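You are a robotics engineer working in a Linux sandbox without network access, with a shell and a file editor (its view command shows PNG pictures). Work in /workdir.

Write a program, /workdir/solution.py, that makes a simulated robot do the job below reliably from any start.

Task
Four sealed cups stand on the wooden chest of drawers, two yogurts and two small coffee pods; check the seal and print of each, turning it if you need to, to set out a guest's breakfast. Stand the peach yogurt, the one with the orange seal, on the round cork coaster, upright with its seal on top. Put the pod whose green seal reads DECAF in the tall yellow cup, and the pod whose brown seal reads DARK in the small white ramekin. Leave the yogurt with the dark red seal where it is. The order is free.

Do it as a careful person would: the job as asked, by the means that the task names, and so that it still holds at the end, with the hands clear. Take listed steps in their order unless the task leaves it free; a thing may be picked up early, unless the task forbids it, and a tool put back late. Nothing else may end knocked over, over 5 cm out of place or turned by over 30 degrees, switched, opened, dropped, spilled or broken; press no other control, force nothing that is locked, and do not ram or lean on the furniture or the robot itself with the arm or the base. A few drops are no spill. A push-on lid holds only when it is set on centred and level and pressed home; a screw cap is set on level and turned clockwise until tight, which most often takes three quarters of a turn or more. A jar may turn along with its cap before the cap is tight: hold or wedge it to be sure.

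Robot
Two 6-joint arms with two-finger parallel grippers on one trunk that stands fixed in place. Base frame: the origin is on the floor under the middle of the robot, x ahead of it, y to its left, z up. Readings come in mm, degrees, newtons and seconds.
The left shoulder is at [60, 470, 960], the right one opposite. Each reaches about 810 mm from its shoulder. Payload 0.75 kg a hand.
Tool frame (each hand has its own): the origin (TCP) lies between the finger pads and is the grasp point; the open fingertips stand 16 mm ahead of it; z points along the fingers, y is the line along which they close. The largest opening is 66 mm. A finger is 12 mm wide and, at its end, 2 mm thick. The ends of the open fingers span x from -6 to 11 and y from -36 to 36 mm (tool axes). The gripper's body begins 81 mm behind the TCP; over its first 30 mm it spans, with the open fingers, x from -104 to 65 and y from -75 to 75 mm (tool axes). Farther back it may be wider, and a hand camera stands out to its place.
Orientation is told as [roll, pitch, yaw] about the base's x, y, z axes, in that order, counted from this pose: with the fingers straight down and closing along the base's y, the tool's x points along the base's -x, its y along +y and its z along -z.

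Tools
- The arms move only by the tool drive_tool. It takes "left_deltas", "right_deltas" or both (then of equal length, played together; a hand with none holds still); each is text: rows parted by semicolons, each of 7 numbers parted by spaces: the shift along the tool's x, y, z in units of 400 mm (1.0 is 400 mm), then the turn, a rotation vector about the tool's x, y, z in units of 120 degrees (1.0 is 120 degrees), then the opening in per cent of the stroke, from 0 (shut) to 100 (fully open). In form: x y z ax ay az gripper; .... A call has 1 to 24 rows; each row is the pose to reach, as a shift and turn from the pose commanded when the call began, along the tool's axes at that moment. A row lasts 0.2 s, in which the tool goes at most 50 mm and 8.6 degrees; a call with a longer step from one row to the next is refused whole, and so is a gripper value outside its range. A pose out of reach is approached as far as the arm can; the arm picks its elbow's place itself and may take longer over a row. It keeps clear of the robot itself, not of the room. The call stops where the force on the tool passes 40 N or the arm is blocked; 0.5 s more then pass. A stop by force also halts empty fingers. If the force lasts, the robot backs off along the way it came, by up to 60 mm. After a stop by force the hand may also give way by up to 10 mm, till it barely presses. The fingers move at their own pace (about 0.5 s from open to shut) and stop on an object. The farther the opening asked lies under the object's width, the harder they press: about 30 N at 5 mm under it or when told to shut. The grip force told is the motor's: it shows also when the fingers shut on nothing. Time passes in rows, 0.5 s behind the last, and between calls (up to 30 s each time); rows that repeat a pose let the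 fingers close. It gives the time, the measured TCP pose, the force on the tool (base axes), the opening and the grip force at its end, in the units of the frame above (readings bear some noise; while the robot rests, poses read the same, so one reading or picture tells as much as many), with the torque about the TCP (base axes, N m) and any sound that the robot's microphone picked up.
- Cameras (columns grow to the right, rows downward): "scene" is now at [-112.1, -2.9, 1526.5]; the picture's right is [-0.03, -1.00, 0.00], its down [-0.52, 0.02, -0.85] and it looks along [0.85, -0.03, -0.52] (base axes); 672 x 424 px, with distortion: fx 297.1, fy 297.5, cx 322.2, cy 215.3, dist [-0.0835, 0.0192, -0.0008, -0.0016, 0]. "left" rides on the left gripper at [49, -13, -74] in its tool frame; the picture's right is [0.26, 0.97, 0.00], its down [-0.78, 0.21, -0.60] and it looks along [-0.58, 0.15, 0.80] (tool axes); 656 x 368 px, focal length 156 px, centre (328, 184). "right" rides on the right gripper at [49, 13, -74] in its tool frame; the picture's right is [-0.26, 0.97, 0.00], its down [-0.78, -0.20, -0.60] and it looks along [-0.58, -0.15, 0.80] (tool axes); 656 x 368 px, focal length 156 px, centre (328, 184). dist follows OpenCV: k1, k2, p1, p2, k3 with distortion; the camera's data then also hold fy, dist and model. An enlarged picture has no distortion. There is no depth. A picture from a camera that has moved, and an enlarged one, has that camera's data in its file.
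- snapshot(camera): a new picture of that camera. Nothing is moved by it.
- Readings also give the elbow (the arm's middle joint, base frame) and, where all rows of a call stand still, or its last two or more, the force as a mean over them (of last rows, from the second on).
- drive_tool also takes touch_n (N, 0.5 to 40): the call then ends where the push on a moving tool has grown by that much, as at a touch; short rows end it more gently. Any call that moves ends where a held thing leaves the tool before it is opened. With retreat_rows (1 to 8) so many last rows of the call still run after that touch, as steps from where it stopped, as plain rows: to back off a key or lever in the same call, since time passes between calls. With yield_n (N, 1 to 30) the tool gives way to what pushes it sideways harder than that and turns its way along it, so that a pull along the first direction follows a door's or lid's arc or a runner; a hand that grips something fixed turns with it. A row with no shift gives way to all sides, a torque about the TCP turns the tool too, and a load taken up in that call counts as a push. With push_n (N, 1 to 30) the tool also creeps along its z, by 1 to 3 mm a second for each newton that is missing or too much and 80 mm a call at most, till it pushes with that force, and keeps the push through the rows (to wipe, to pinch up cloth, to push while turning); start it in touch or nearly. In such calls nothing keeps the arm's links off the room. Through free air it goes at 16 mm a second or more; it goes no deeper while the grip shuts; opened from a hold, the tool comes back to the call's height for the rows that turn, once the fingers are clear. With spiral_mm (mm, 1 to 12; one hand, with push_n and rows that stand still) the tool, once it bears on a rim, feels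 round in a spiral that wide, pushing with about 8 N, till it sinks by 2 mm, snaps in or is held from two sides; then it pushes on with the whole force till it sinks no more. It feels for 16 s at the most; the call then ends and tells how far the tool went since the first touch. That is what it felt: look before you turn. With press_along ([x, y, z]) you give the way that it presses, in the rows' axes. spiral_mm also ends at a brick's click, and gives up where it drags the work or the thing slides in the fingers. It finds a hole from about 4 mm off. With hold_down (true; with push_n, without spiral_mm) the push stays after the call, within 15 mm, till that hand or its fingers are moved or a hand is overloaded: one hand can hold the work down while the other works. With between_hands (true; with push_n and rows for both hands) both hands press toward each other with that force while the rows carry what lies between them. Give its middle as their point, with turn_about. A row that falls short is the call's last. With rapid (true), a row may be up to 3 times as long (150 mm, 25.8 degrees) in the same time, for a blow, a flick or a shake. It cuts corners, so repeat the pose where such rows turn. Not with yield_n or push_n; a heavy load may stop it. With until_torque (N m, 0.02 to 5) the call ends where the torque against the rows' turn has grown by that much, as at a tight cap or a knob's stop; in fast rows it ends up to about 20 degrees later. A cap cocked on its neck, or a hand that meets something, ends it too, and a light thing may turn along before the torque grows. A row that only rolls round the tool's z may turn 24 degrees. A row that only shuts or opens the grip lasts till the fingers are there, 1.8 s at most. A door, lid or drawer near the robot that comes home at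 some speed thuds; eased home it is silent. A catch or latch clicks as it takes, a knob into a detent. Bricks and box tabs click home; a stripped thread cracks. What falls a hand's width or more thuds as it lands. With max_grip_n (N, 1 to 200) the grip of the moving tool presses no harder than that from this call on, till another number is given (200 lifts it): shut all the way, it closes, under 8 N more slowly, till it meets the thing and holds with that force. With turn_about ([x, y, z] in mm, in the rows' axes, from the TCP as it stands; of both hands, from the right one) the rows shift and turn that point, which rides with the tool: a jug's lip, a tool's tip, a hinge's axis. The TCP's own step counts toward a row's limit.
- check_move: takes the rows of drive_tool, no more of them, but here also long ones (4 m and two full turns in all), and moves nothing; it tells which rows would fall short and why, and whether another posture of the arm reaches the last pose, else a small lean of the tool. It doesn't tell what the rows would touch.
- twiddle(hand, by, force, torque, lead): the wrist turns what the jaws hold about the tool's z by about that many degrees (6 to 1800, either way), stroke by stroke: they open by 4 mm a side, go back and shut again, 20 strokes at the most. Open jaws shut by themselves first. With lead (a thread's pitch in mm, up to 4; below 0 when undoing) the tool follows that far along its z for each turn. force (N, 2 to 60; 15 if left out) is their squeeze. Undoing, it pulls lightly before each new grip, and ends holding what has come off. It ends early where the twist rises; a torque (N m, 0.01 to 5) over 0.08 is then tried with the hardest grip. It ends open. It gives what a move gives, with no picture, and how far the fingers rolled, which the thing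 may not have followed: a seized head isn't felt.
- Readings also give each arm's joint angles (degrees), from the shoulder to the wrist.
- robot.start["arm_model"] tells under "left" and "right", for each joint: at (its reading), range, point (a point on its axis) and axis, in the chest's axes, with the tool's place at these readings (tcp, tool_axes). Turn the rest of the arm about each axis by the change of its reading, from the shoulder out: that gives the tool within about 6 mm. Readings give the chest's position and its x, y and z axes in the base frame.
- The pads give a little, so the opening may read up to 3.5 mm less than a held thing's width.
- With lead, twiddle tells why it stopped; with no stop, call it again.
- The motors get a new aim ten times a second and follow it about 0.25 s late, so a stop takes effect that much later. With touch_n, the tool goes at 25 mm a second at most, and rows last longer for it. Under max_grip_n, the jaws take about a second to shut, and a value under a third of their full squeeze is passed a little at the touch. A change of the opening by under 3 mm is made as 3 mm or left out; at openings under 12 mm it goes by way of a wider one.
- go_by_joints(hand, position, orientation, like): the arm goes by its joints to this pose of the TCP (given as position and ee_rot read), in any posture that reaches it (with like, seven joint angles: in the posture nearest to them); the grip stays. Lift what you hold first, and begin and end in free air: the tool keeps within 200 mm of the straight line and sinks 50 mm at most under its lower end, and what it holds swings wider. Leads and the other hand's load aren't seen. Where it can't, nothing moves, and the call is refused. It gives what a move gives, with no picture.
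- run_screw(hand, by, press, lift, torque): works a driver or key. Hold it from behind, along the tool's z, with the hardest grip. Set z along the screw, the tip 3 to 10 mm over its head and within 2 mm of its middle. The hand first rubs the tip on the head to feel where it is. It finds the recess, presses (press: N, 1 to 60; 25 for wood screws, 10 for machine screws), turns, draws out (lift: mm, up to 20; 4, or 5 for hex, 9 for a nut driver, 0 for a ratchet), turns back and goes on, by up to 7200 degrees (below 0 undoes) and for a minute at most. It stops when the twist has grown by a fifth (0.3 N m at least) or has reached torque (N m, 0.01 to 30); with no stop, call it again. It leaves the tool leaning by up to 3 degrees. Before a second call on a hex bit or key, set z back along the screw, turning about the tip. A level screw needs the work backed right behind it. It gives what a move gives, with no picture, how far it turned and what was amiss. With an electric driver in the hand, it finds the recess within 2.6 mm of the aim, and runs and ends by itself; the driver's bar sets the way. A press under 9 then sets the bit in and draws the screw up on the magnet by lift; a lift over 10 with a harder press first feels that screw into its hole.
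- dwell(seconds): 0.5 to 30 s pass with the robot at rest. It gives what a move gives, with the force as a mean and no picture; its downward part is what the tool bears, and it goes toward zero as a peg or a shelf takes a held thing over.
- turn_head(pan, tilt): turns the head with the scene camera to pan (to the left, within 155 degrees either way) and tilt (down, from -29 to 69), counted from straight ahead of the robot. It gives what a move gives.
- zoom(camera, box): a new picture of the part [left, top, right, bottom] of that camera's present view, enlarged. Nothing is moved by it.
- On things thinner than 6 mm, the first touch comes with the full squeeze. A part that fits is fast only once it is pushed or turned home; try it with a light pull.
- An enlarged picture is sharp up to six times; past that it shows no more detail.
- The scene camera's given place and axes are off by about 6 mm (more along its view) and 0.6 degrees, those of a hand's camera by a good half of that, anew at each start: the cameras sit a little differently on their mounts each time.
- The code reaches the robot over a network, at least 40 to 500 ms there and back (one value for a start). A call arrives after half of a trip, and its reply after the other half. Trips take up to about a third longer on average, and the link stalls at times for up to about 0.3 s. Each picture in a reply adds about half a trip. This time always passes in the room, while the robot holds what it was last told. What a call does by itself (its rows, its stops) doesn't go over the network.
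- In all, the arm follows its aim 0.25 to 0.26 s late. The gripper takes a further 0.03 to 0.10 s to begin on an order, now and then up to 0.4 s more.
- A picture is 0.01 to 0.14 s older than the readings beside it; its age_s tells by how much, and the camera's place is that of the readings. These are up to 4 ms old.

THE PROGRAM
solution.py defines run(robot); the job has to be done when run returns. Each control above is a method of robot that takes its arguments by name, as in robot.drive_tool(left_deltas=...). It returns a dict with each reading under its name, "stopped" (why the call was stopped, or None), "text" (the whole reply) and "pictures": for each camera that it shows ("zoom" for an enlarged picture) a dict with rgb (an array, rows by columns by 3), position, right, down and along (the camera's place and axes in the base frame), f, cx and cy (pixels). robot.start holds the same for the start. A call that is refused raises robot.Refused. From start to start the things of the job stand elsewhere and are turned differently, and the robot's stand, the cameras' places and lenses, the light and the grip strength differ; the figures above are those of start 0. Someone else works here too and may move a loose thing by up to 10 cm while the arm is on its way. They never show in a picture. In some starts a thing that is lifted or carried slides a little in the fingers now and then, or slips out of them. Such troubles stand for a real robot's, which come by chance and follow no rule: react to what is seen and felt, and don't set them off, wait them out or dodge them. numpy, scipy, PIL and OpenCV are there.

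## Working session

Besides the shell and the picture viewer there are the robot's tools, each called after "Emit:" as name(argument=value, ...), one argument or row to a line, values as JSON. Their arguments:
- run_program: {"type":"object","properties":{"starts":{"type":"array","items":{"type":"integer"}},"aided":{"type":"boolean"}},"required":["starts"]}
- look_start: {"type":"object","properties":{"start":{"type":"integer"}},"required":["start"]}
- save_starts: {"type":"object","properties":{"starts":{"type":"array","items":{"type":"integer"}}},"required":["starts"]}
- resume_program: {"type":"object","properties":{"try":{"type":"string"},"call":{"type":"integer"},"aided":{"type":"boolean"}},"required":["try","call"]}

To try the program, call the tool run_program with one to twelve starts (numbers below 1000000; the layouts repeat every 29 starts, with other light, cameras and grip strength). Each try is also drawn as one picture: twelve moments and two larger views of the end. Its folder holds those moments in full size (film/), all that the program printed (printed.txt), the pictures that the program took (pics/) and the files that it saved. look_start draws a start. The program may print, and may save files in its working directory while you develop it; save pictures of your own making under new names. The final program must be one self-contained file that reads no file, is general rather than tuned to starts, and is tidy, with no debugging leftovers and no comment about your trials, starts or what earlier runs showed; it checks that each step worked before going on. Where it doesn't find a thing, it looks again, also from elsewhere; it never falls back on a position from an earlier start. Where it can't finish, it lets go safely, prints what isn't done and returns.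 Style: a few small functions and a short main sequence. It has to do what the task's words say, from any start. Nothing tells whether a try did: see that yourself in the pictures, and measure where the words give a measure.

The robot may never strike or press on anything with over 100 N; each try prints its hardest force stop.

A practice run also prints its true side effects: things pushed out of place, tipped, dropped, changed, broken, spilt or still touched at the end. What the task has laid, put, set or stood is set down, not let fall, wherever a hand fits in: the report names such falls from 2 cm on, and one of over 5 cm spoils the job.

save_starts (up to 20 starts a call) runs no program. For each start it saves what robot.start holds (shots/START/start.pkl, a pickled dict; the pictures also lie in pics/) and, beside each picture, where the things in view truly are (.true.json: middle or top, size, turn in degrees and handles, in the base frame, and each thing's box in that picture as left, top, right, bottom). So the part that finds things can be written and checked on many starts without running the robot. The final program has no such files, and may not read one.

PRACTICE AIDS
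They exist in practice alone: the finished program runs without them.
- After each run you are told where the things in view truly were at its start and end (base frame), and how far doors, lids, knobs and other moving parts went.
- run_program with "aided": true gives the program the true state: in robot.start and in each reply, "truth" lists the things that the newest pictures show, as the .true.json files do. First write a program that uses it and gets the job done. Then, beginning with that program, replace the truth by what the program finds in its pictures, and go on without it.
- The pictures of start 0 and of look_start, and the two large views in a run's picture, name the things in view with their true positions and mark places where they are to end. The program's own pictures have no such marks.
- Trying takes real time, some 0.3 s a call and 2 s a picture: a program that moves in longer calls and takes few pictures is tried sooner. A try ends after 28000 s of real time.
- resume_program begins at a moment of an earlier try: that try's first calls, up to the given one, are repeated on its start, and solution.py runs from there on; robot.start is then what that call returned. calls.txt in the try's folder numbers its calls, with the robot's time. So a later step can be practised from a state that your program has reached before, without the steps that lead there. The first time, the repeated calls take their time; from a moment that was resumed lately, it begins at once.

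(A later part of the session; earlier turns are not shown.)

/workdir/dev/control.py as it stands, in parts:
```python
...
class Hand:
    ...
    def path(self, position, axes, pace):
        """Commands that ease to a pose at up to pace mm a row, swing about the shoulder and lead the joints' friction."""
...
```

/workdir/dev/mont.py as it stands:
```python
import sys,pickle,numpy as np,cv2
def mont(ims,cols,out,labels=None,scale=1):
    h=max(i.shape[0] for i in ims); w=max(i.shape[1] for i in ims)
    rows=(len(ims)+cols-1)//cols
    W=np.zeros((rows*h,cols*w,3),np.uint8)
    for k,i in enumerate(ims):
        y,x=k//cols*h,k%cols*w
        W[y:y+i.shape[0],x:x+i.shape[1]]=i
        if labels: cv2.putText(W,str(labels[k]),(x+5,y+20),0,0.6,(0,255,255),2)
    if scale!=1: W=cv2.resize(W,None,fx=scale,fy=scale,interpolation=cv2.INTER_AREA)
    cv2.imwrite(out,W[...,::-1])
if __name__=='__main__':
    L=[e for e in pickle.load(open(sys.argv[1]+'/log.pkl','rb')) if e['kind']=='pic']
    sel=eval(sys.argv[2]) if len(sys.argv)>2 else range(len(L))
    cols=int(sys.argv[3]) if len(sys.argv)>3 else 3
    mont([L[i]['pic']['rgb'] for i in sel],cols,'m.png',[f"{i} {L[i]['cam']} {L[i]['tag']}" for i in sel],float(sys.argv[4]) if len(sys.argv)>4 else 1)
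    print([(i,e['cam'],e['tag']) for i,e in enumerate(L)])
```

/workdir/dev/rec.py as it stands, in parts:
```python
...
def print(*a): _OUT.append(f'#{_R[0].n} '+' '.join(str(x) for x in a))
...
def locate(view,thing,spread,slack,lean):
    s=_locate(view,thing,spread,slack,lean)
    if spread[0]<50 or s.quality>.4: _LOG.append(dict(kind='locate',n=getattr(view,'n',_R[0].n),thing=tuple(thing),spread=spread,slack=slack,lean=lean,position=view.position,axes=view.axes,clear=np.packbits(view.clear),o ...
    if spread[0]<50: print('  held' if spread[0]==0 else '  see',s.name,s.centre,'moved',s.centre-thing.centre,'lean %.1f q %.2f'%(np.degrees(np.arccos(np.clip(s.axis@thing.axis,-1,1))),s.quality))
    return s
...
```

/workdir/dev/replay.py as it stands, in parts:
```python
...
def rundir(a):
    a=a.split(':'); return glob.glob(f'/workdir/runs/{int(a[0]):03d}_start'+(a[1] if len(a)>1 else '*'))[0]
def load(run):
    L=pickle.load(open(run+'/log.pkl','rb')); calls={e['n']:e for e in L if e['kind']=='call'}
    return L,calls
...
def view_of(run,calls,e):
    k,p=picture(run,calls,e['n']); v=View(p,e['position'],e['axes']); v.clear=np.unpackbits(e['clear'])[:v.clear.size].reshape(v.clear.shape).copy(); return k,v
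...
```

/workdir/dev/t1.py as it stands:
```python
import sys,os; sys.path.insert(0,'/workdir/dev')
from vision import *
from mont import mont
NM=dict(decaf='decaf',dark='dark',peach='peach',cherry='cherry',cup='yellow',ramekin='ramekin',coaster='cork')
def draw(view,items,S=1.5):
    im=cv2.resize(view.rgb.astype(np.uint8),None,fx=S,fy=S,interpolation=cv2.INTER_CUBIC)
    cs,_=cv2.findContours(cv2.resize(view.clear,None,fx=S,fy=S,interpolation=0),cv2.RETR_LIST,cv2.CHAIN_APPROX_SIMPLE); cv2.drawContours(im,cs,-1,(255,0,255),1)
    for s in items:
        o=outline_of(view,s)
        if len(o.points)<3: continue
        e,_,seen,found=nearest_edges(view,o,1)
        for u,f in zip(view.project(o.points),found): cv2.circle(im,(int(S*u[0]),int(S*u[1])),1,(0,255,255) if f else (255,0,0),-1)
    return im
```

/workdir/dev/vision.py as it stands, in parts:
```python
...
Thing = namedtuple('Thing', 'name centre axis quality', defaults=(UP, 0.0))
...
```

View /workdir/m.png

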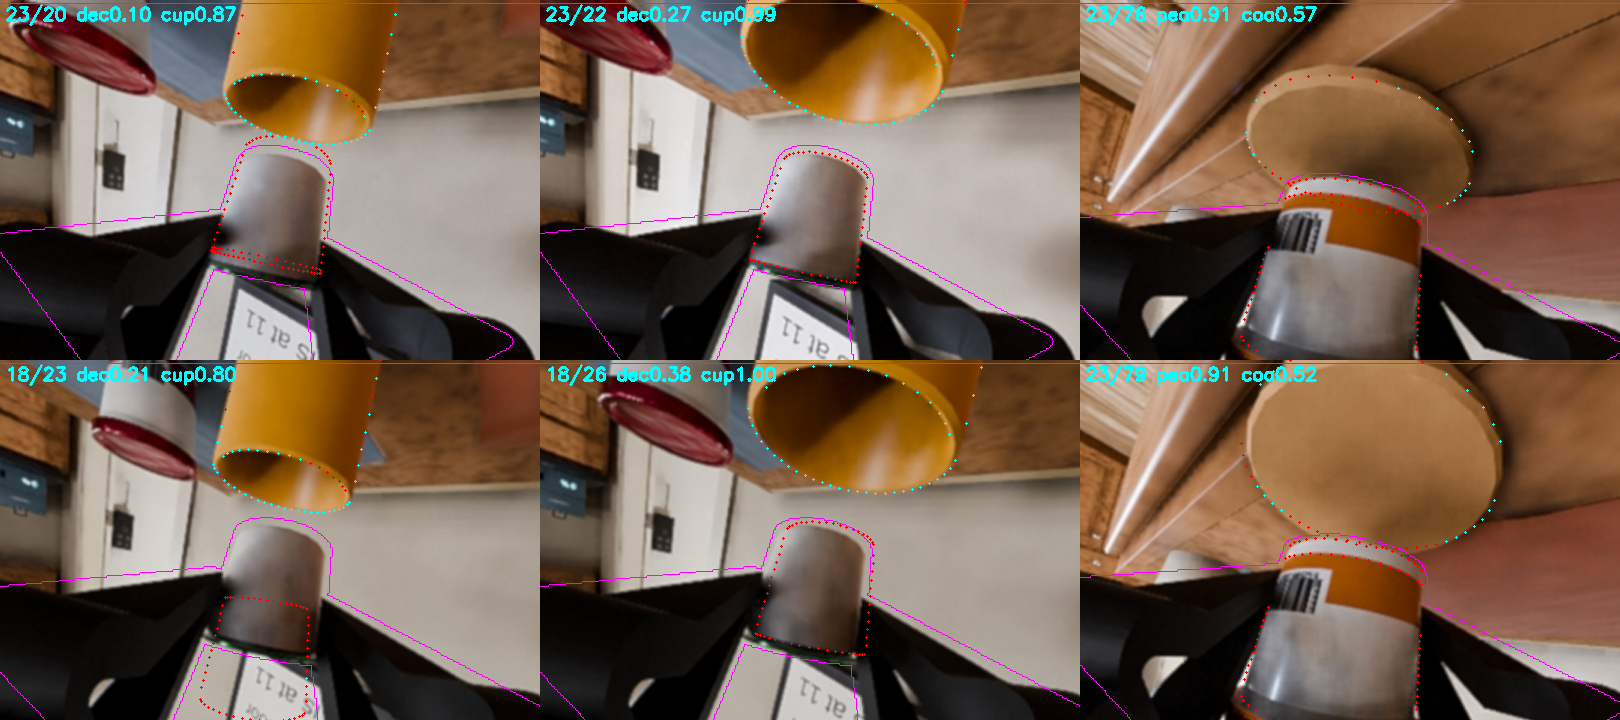

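```bash
cd /workdir && python3 - <<'E'
import sys; sys.path.insert(0,'dev')
from replay import *
import json
print([ (s,[ (t.get('centre') or t.get('middle'))[:2] for t in json.load(open(glob.glob(f'shots/{s}/pics/*scene.true.json')[0])) if 'cork' in t['name']]) for s in range(29)] if isinstance(json.load(open(glob.glob('shots/0/pics/*scene.true.json')[0])),list) else list(json.load(open(glob.glob('shots/0/pics/*scene.true.json')[0]))))
ims=[];lab=[]
for a,n in (('12:23',76),('12:23',79),('12:25',79),('12:26',75)):
    run=rundir(a); L,calls=load(run)
    es=[e for e in L if e['kind']=='locate' and e['thing'][0]=='coaster' and e['spread'][0]<50]
    e=[x for x in es if x['n']==n] or es; e=e[0]
    k,v=view_of(run,calls,e)
    crop=lambda im: im[:180,190:480]
    ims.append(crop(v.rgb.astype(np.uint8)).copy()); lab.append(a)
    for i,(lo,hi) in zip((0,1,3),((4,5.6),(0,.8),(.2,.8))):
        ims.append(crop(np.repeat(np.clip((v.tones[...,i]-lo)/(hi-lo)*255,0,255).astype(np.uint8)[...,None],3,2)).copy()); lab.append(str(i))
mont(ims,4,'m.png',lab,1.4)
E
```

```text
['time_s', 'things']
```

View /workdir/m.png

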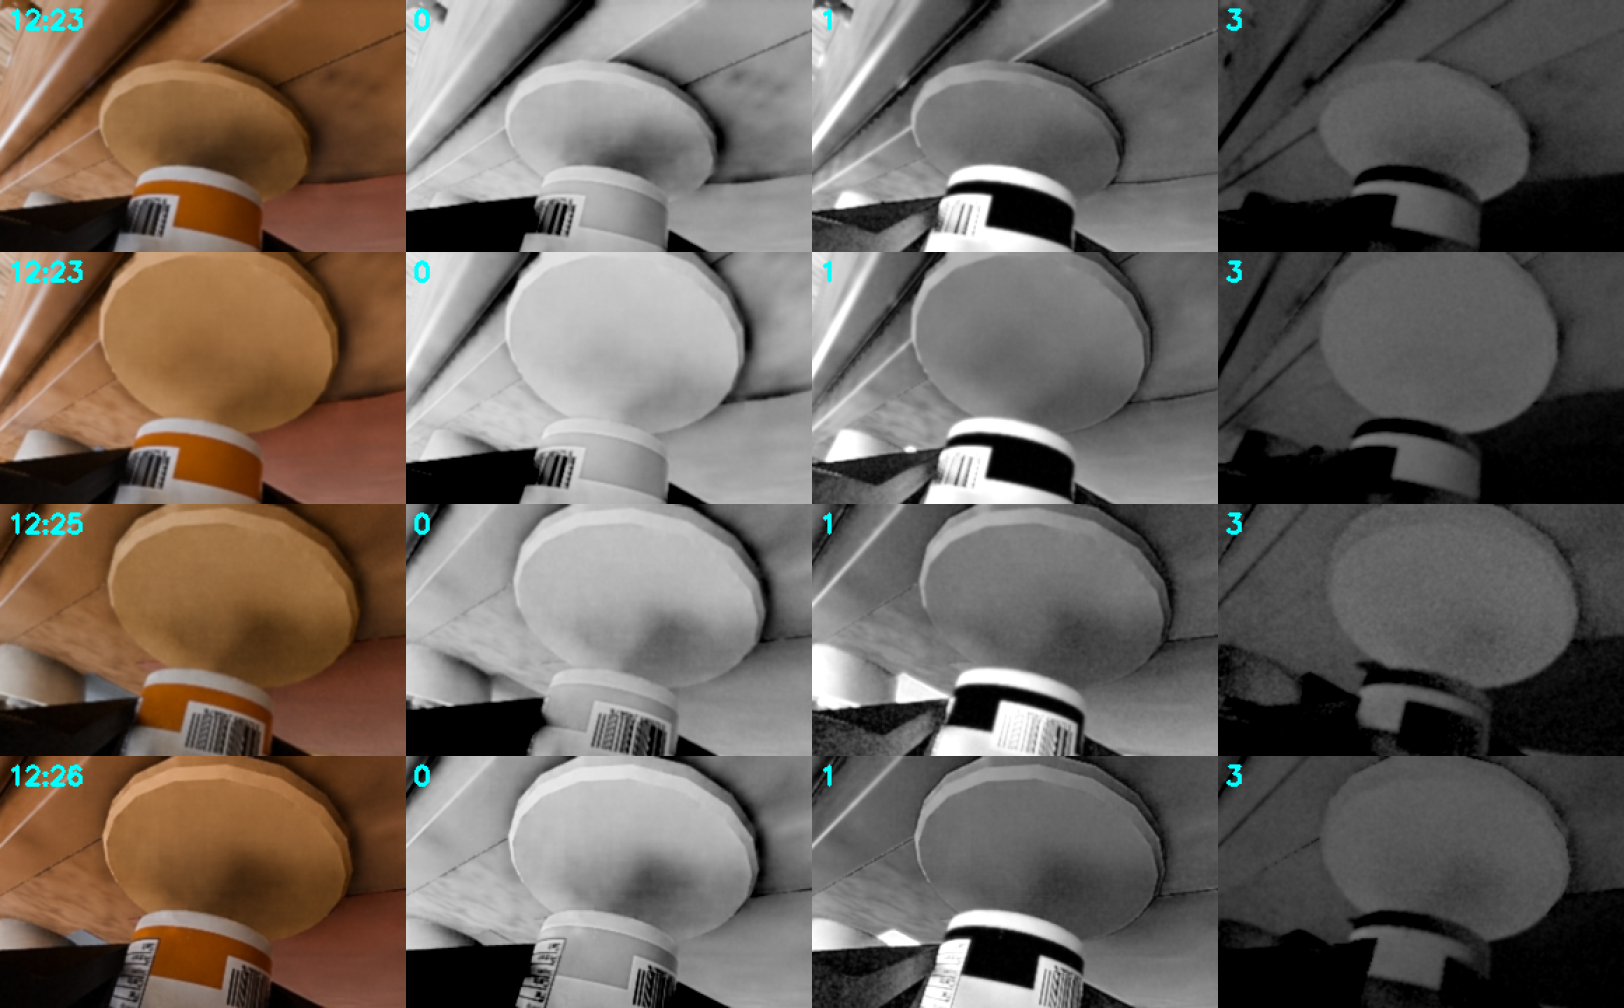

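```bash
cd /workdir && sed -n '/PLAN peach/,$p' runs/012_start23/out.txt | cut -c1-150; python3 - <<'E'
import sys; sys.path.insert(0,'dev')
from replay import *
np.set_printoptions(suppress=True,precision=2,linewidth=200)
import json
print([ (s,[ (t.get('centre') or t.get('middle'))[:2] for t in json.load(open(glob.glob(f'shots/{s}/pics/*scene.true.json')[0]))['things'] if 'cork' in t['name']]) for s in range(29)])
ims=[];lab=[]
for a in ('12:23','12:25'):
    run=rundir(a); L,calls=load(run)
    for e in [e for e in L if e['kind']=='locate' and e['thing'][0]=='coaster' and e['spread'][0]<50]:
        k,v=view_of(run,calls,e); th=Thing(*e['thing'])
        print(a,e['n'],'cam',v.position,'guess',th.centre)
        for sp,sl,lean in ((e['spread'],e['slack'],.5),(e['spread'],e['slack'],4),([30,30,15],5,.5),([30,30,15],5,4)):
            s=locate(v,th,sp,sl,lean); print('   ',sp,lean,s.centre,s.axis,round(s.quality,2))
            ims.append(draw(v,[s],1.5)[:300,280:700].copy()); lab.append(f'{a} {lean} {s.quality:.2f}')
mont(ims,4,'m.png',lab)
E
```

```text
#63 PLAN peach left [[-55.0, -22.0], [-55.0, -46.0]]
#64      glide l [ 361.   79. 1136.] miss [ 2.1 -1.7  0.8] gap 65.8
#65   see peach [ 376.    51.9 1033.2] moved [-11.    6.6   0.8] lean 2.3 q 0.84
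#65       twist [-3.2  0.4  2.6] [ 377.    48.  1034.6]
#66      glide l [ 315.   73. 1068.] miss [1.1 1.  2.3] gap 65.8
#67   see peach [ 375.2   54.7 1021.7] moved [ -1.8   6.8 -12.9] lean 5.4 q 0.84
#67       twist [-3.1 -5.   2.7] [ 378.8   53.2 1027.8]
#68      glide l [ 351.   65. 1036.] miss [-0.8  0.2 -0.8] gap 65.8
#69   see peach [ 376.1   52.4 1028.5] moved [-2.7 -0.8  0.7] lean 0.5 q 0.79
#69       twist [-3.2 -4.5  2.7] [ 376.    52.4 1028.3]
#70      glide l [ 371.   54. 1019.] miss [-2.  -0.3 -2.3] gap 65.8
#71      glide l [ 371.   54. 1019.] miss [-2.5 -2.7  0.3] gap 65.8
#72      glide l [ 371.   54. 1019.] miss [-2.3 -2.9 -0.3] gap 65.8
#73         T peach [380.0, 54.0, 1033.0] 1
#73   grip 0 gap 57.4
#74         T peach [382.0, 56.0, 1065.0] 1
#74      glide l [ 373.   56. 1053.] miss [-1.6 -0.8  1.6] gap 57.4
#75         T peach [352.0, 167.0, 1056.0] 3
#75      glide l [ 349.  168. 1053.] miss [-0.5 -2.4  1.5] gap 57.4
#76   held peach [ 351.5  168.4 1060. ] moved [-0.8  0.9  0.2] lean 1.8 q 0.91
#76   see coaster [ 357.8  159.9 1007.9] moved [ 5.9 -5.3  9. ] lean 0.1 q 0.57
#76       twist [-3.1 -4.4  2.6] [ 357.7  159.9 1007.9]
#77         T peach [353.0, 170.0, 1068.0] 3
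#77      glide l [ 350.  170. 1063.] miss [-1.1 -2.2 -1. ] gap 57.4
#78         T peach [357.0, 159.0, 1068.0] 2
#78      glide l [ 355.  163. 1063.] miss [-0.2  0.2 -0.4] gap 57.4
#79   held peach [ 357.   160.6 1071.5] moved [-0.8  0.9  0.1] lean 0.1 q 0.91
#79   see coaster [ 356.   159.2 1008.5] moved [-1.7 -0.7  0.6] lean 0.1 q 0.52
#79       twist [-3.1 -4.2  2.7] [ 356.   159.3 1008.4]
#80      glide l [ 353.  162. 1063.] miss [-2.8 -1.1  0.2] gap 57.4
#81         T peach [356.0, 161.0, 1040.0] 2
#81      glide l [ 353.  162. 1035.] miss [-1.7 -2.7  0.5] gap 57.4
#82         T cork [354.0, 159.0, 1003.0] 1
#82      glide l [ 353.  162. 1035.] miss [-2.  -1.6  0.4] gap 57.4
#83   grip 66 gap 65.9
#84      glide l [ 314.  205. 1055.] miss [-0.4 -0.4 -0.3] gap 65.9
#85      glide l [ 314.  206. 1140.] miss [-0.2 -2.7 -0.8] gap 65.9
#86      glide l [ 216.  361. 1160.] miss [ 2.3 -2.5 -3.1] gap 65.9
#90 SURVEY dark(388,-80)0.79 peac(369,159)0.96 cher(512,-162)0.88 cup(560,-14)0.81 rame(377,-79)0.91 coas(359,155)1.00
#94 SURVEY dark(388,-80)0.79 peac(369,159)0.96 cher(512,-162)0.89 cup(560,-14)0.81 rame(377,-79)0.91 coas(359,155)1.00
[(0, [[373.0, 130.0]]), (1, [[373.0, 230.0]]), (2, [[364.0, 211.0]]), (3, [[381.0, 202.0]]), (4, [[373.0, 180.0]]), (5, [[375.0, 207.0]]), (6, [[373.0, 180.0]]), (7, [[373.0, 180.0]]), (8, [[373.0, 180.0]]), (9, [[371.0, 197.0]]), (10, [[355.0, 185.0]]), (11, [[373.0, 180.0]]), (12, [[373.0, 180.0]]), (13, [[375.0, 236.0]]), (14, [[373.0, 180.0]]), (15, [[373.0, 280.0]]), (16, [[373.0, 180.0]]), (17, [[373.0, 180.0]]), (18, [[373.0, 80.0]]), (19, [[373.0, 180.0]]), (20, [[373.0, 180.0]]), (21, [[359.0, 196.0]]), (22, [[373.0, 180.0]]), (23, [[355.0, 161.0]]), (24, [[373.0, 180.0]]), (25, [[373.0, 180.0]]), (26, [[373.0, 180.0]]), (27, [[373.0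, 180.0]]), (28, [[358.0, 202.0]])]
12:23 76 cam [ 274.3   229.41 1055.76] guess [351.87 165.19 998.93]
    [30, 30, 6] 0.5 [ 357.78  159.91 1007.93] [-0.  0.  1.] 0.57
    [30, 30, 6] 4 [ 354.52  160.81 1009.57] [-0.04  0.03  1.  ] 0.61
    [30, 30, 15] 0.5 [ 357.78  159.91 1007.93] [-0.  0.  1.] 0.57
    [30, 30, 15] 4 [ 357.42  160.08 1008.63] [-0.06  0.05  1.  ] 0.93
12:23 79 cam [ 280.02  221.96 1066.13] guess [ 357.69  159.93 1007.91]
    [12, 12, 4] 0.5 [ 356.    159.2  1008.46] [-0.  0.  1.] 0.52
    [12, 12, 4] 4 [ 357.65  157.93 1007.7 ] [-0.07  0.04  1.  ] 0.86
    [30, 30, 15] 0.5 [ 357.3   158.89 1007.1 ] [-0.  0.  1.] 0.52
    [30, 30, 15] 4 [ 357.92  157.7  1007.57] [-0.07  0.05  1.  ] 0.89
12:25 79 cam [ 297.68  239.44 1061.89] guess [ 377.29  183.38 1003.97]
    [30, 30, 6] 0.5 [ 377.14  185.07 1006.68] [-0. -0.  1.] 0.71
    [30, 30, 6] 4 [ 377.04  184.25 1006.11] [-0.04 -0.01  1.  ] 0.96
    [30, 30, 15] 0.5 [ 377.14  185.07 1006.68] [-0. -0.  1.] 0.71
    [30, 30, 15] 4 [ 377.04  184.25 1006.11] [-0.04 -0.01  1.  ] 0.96
12:25 81 cam [ 299.47  242.88 1067.26] guess [ 376.94  184.88 1006.67]
    [12, 12, 4] 0.5 [ 377.53  184.81 1006.34] [-0. -0.  1.] 0.81
    [12, 12, 4] 4 [ 376.65  184.26 1005.99] [-0.03 -0.01  1.  ] 0.88
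    [30, 30, 15] 0.5 [ 376.9   184.86 1006.54] [-0. -0.  1.] 0.81
    [30, 30, 15] 4 [ 376.98  184.26 1005.93] [-0.03 -0.01  1.  ] 0.81
```

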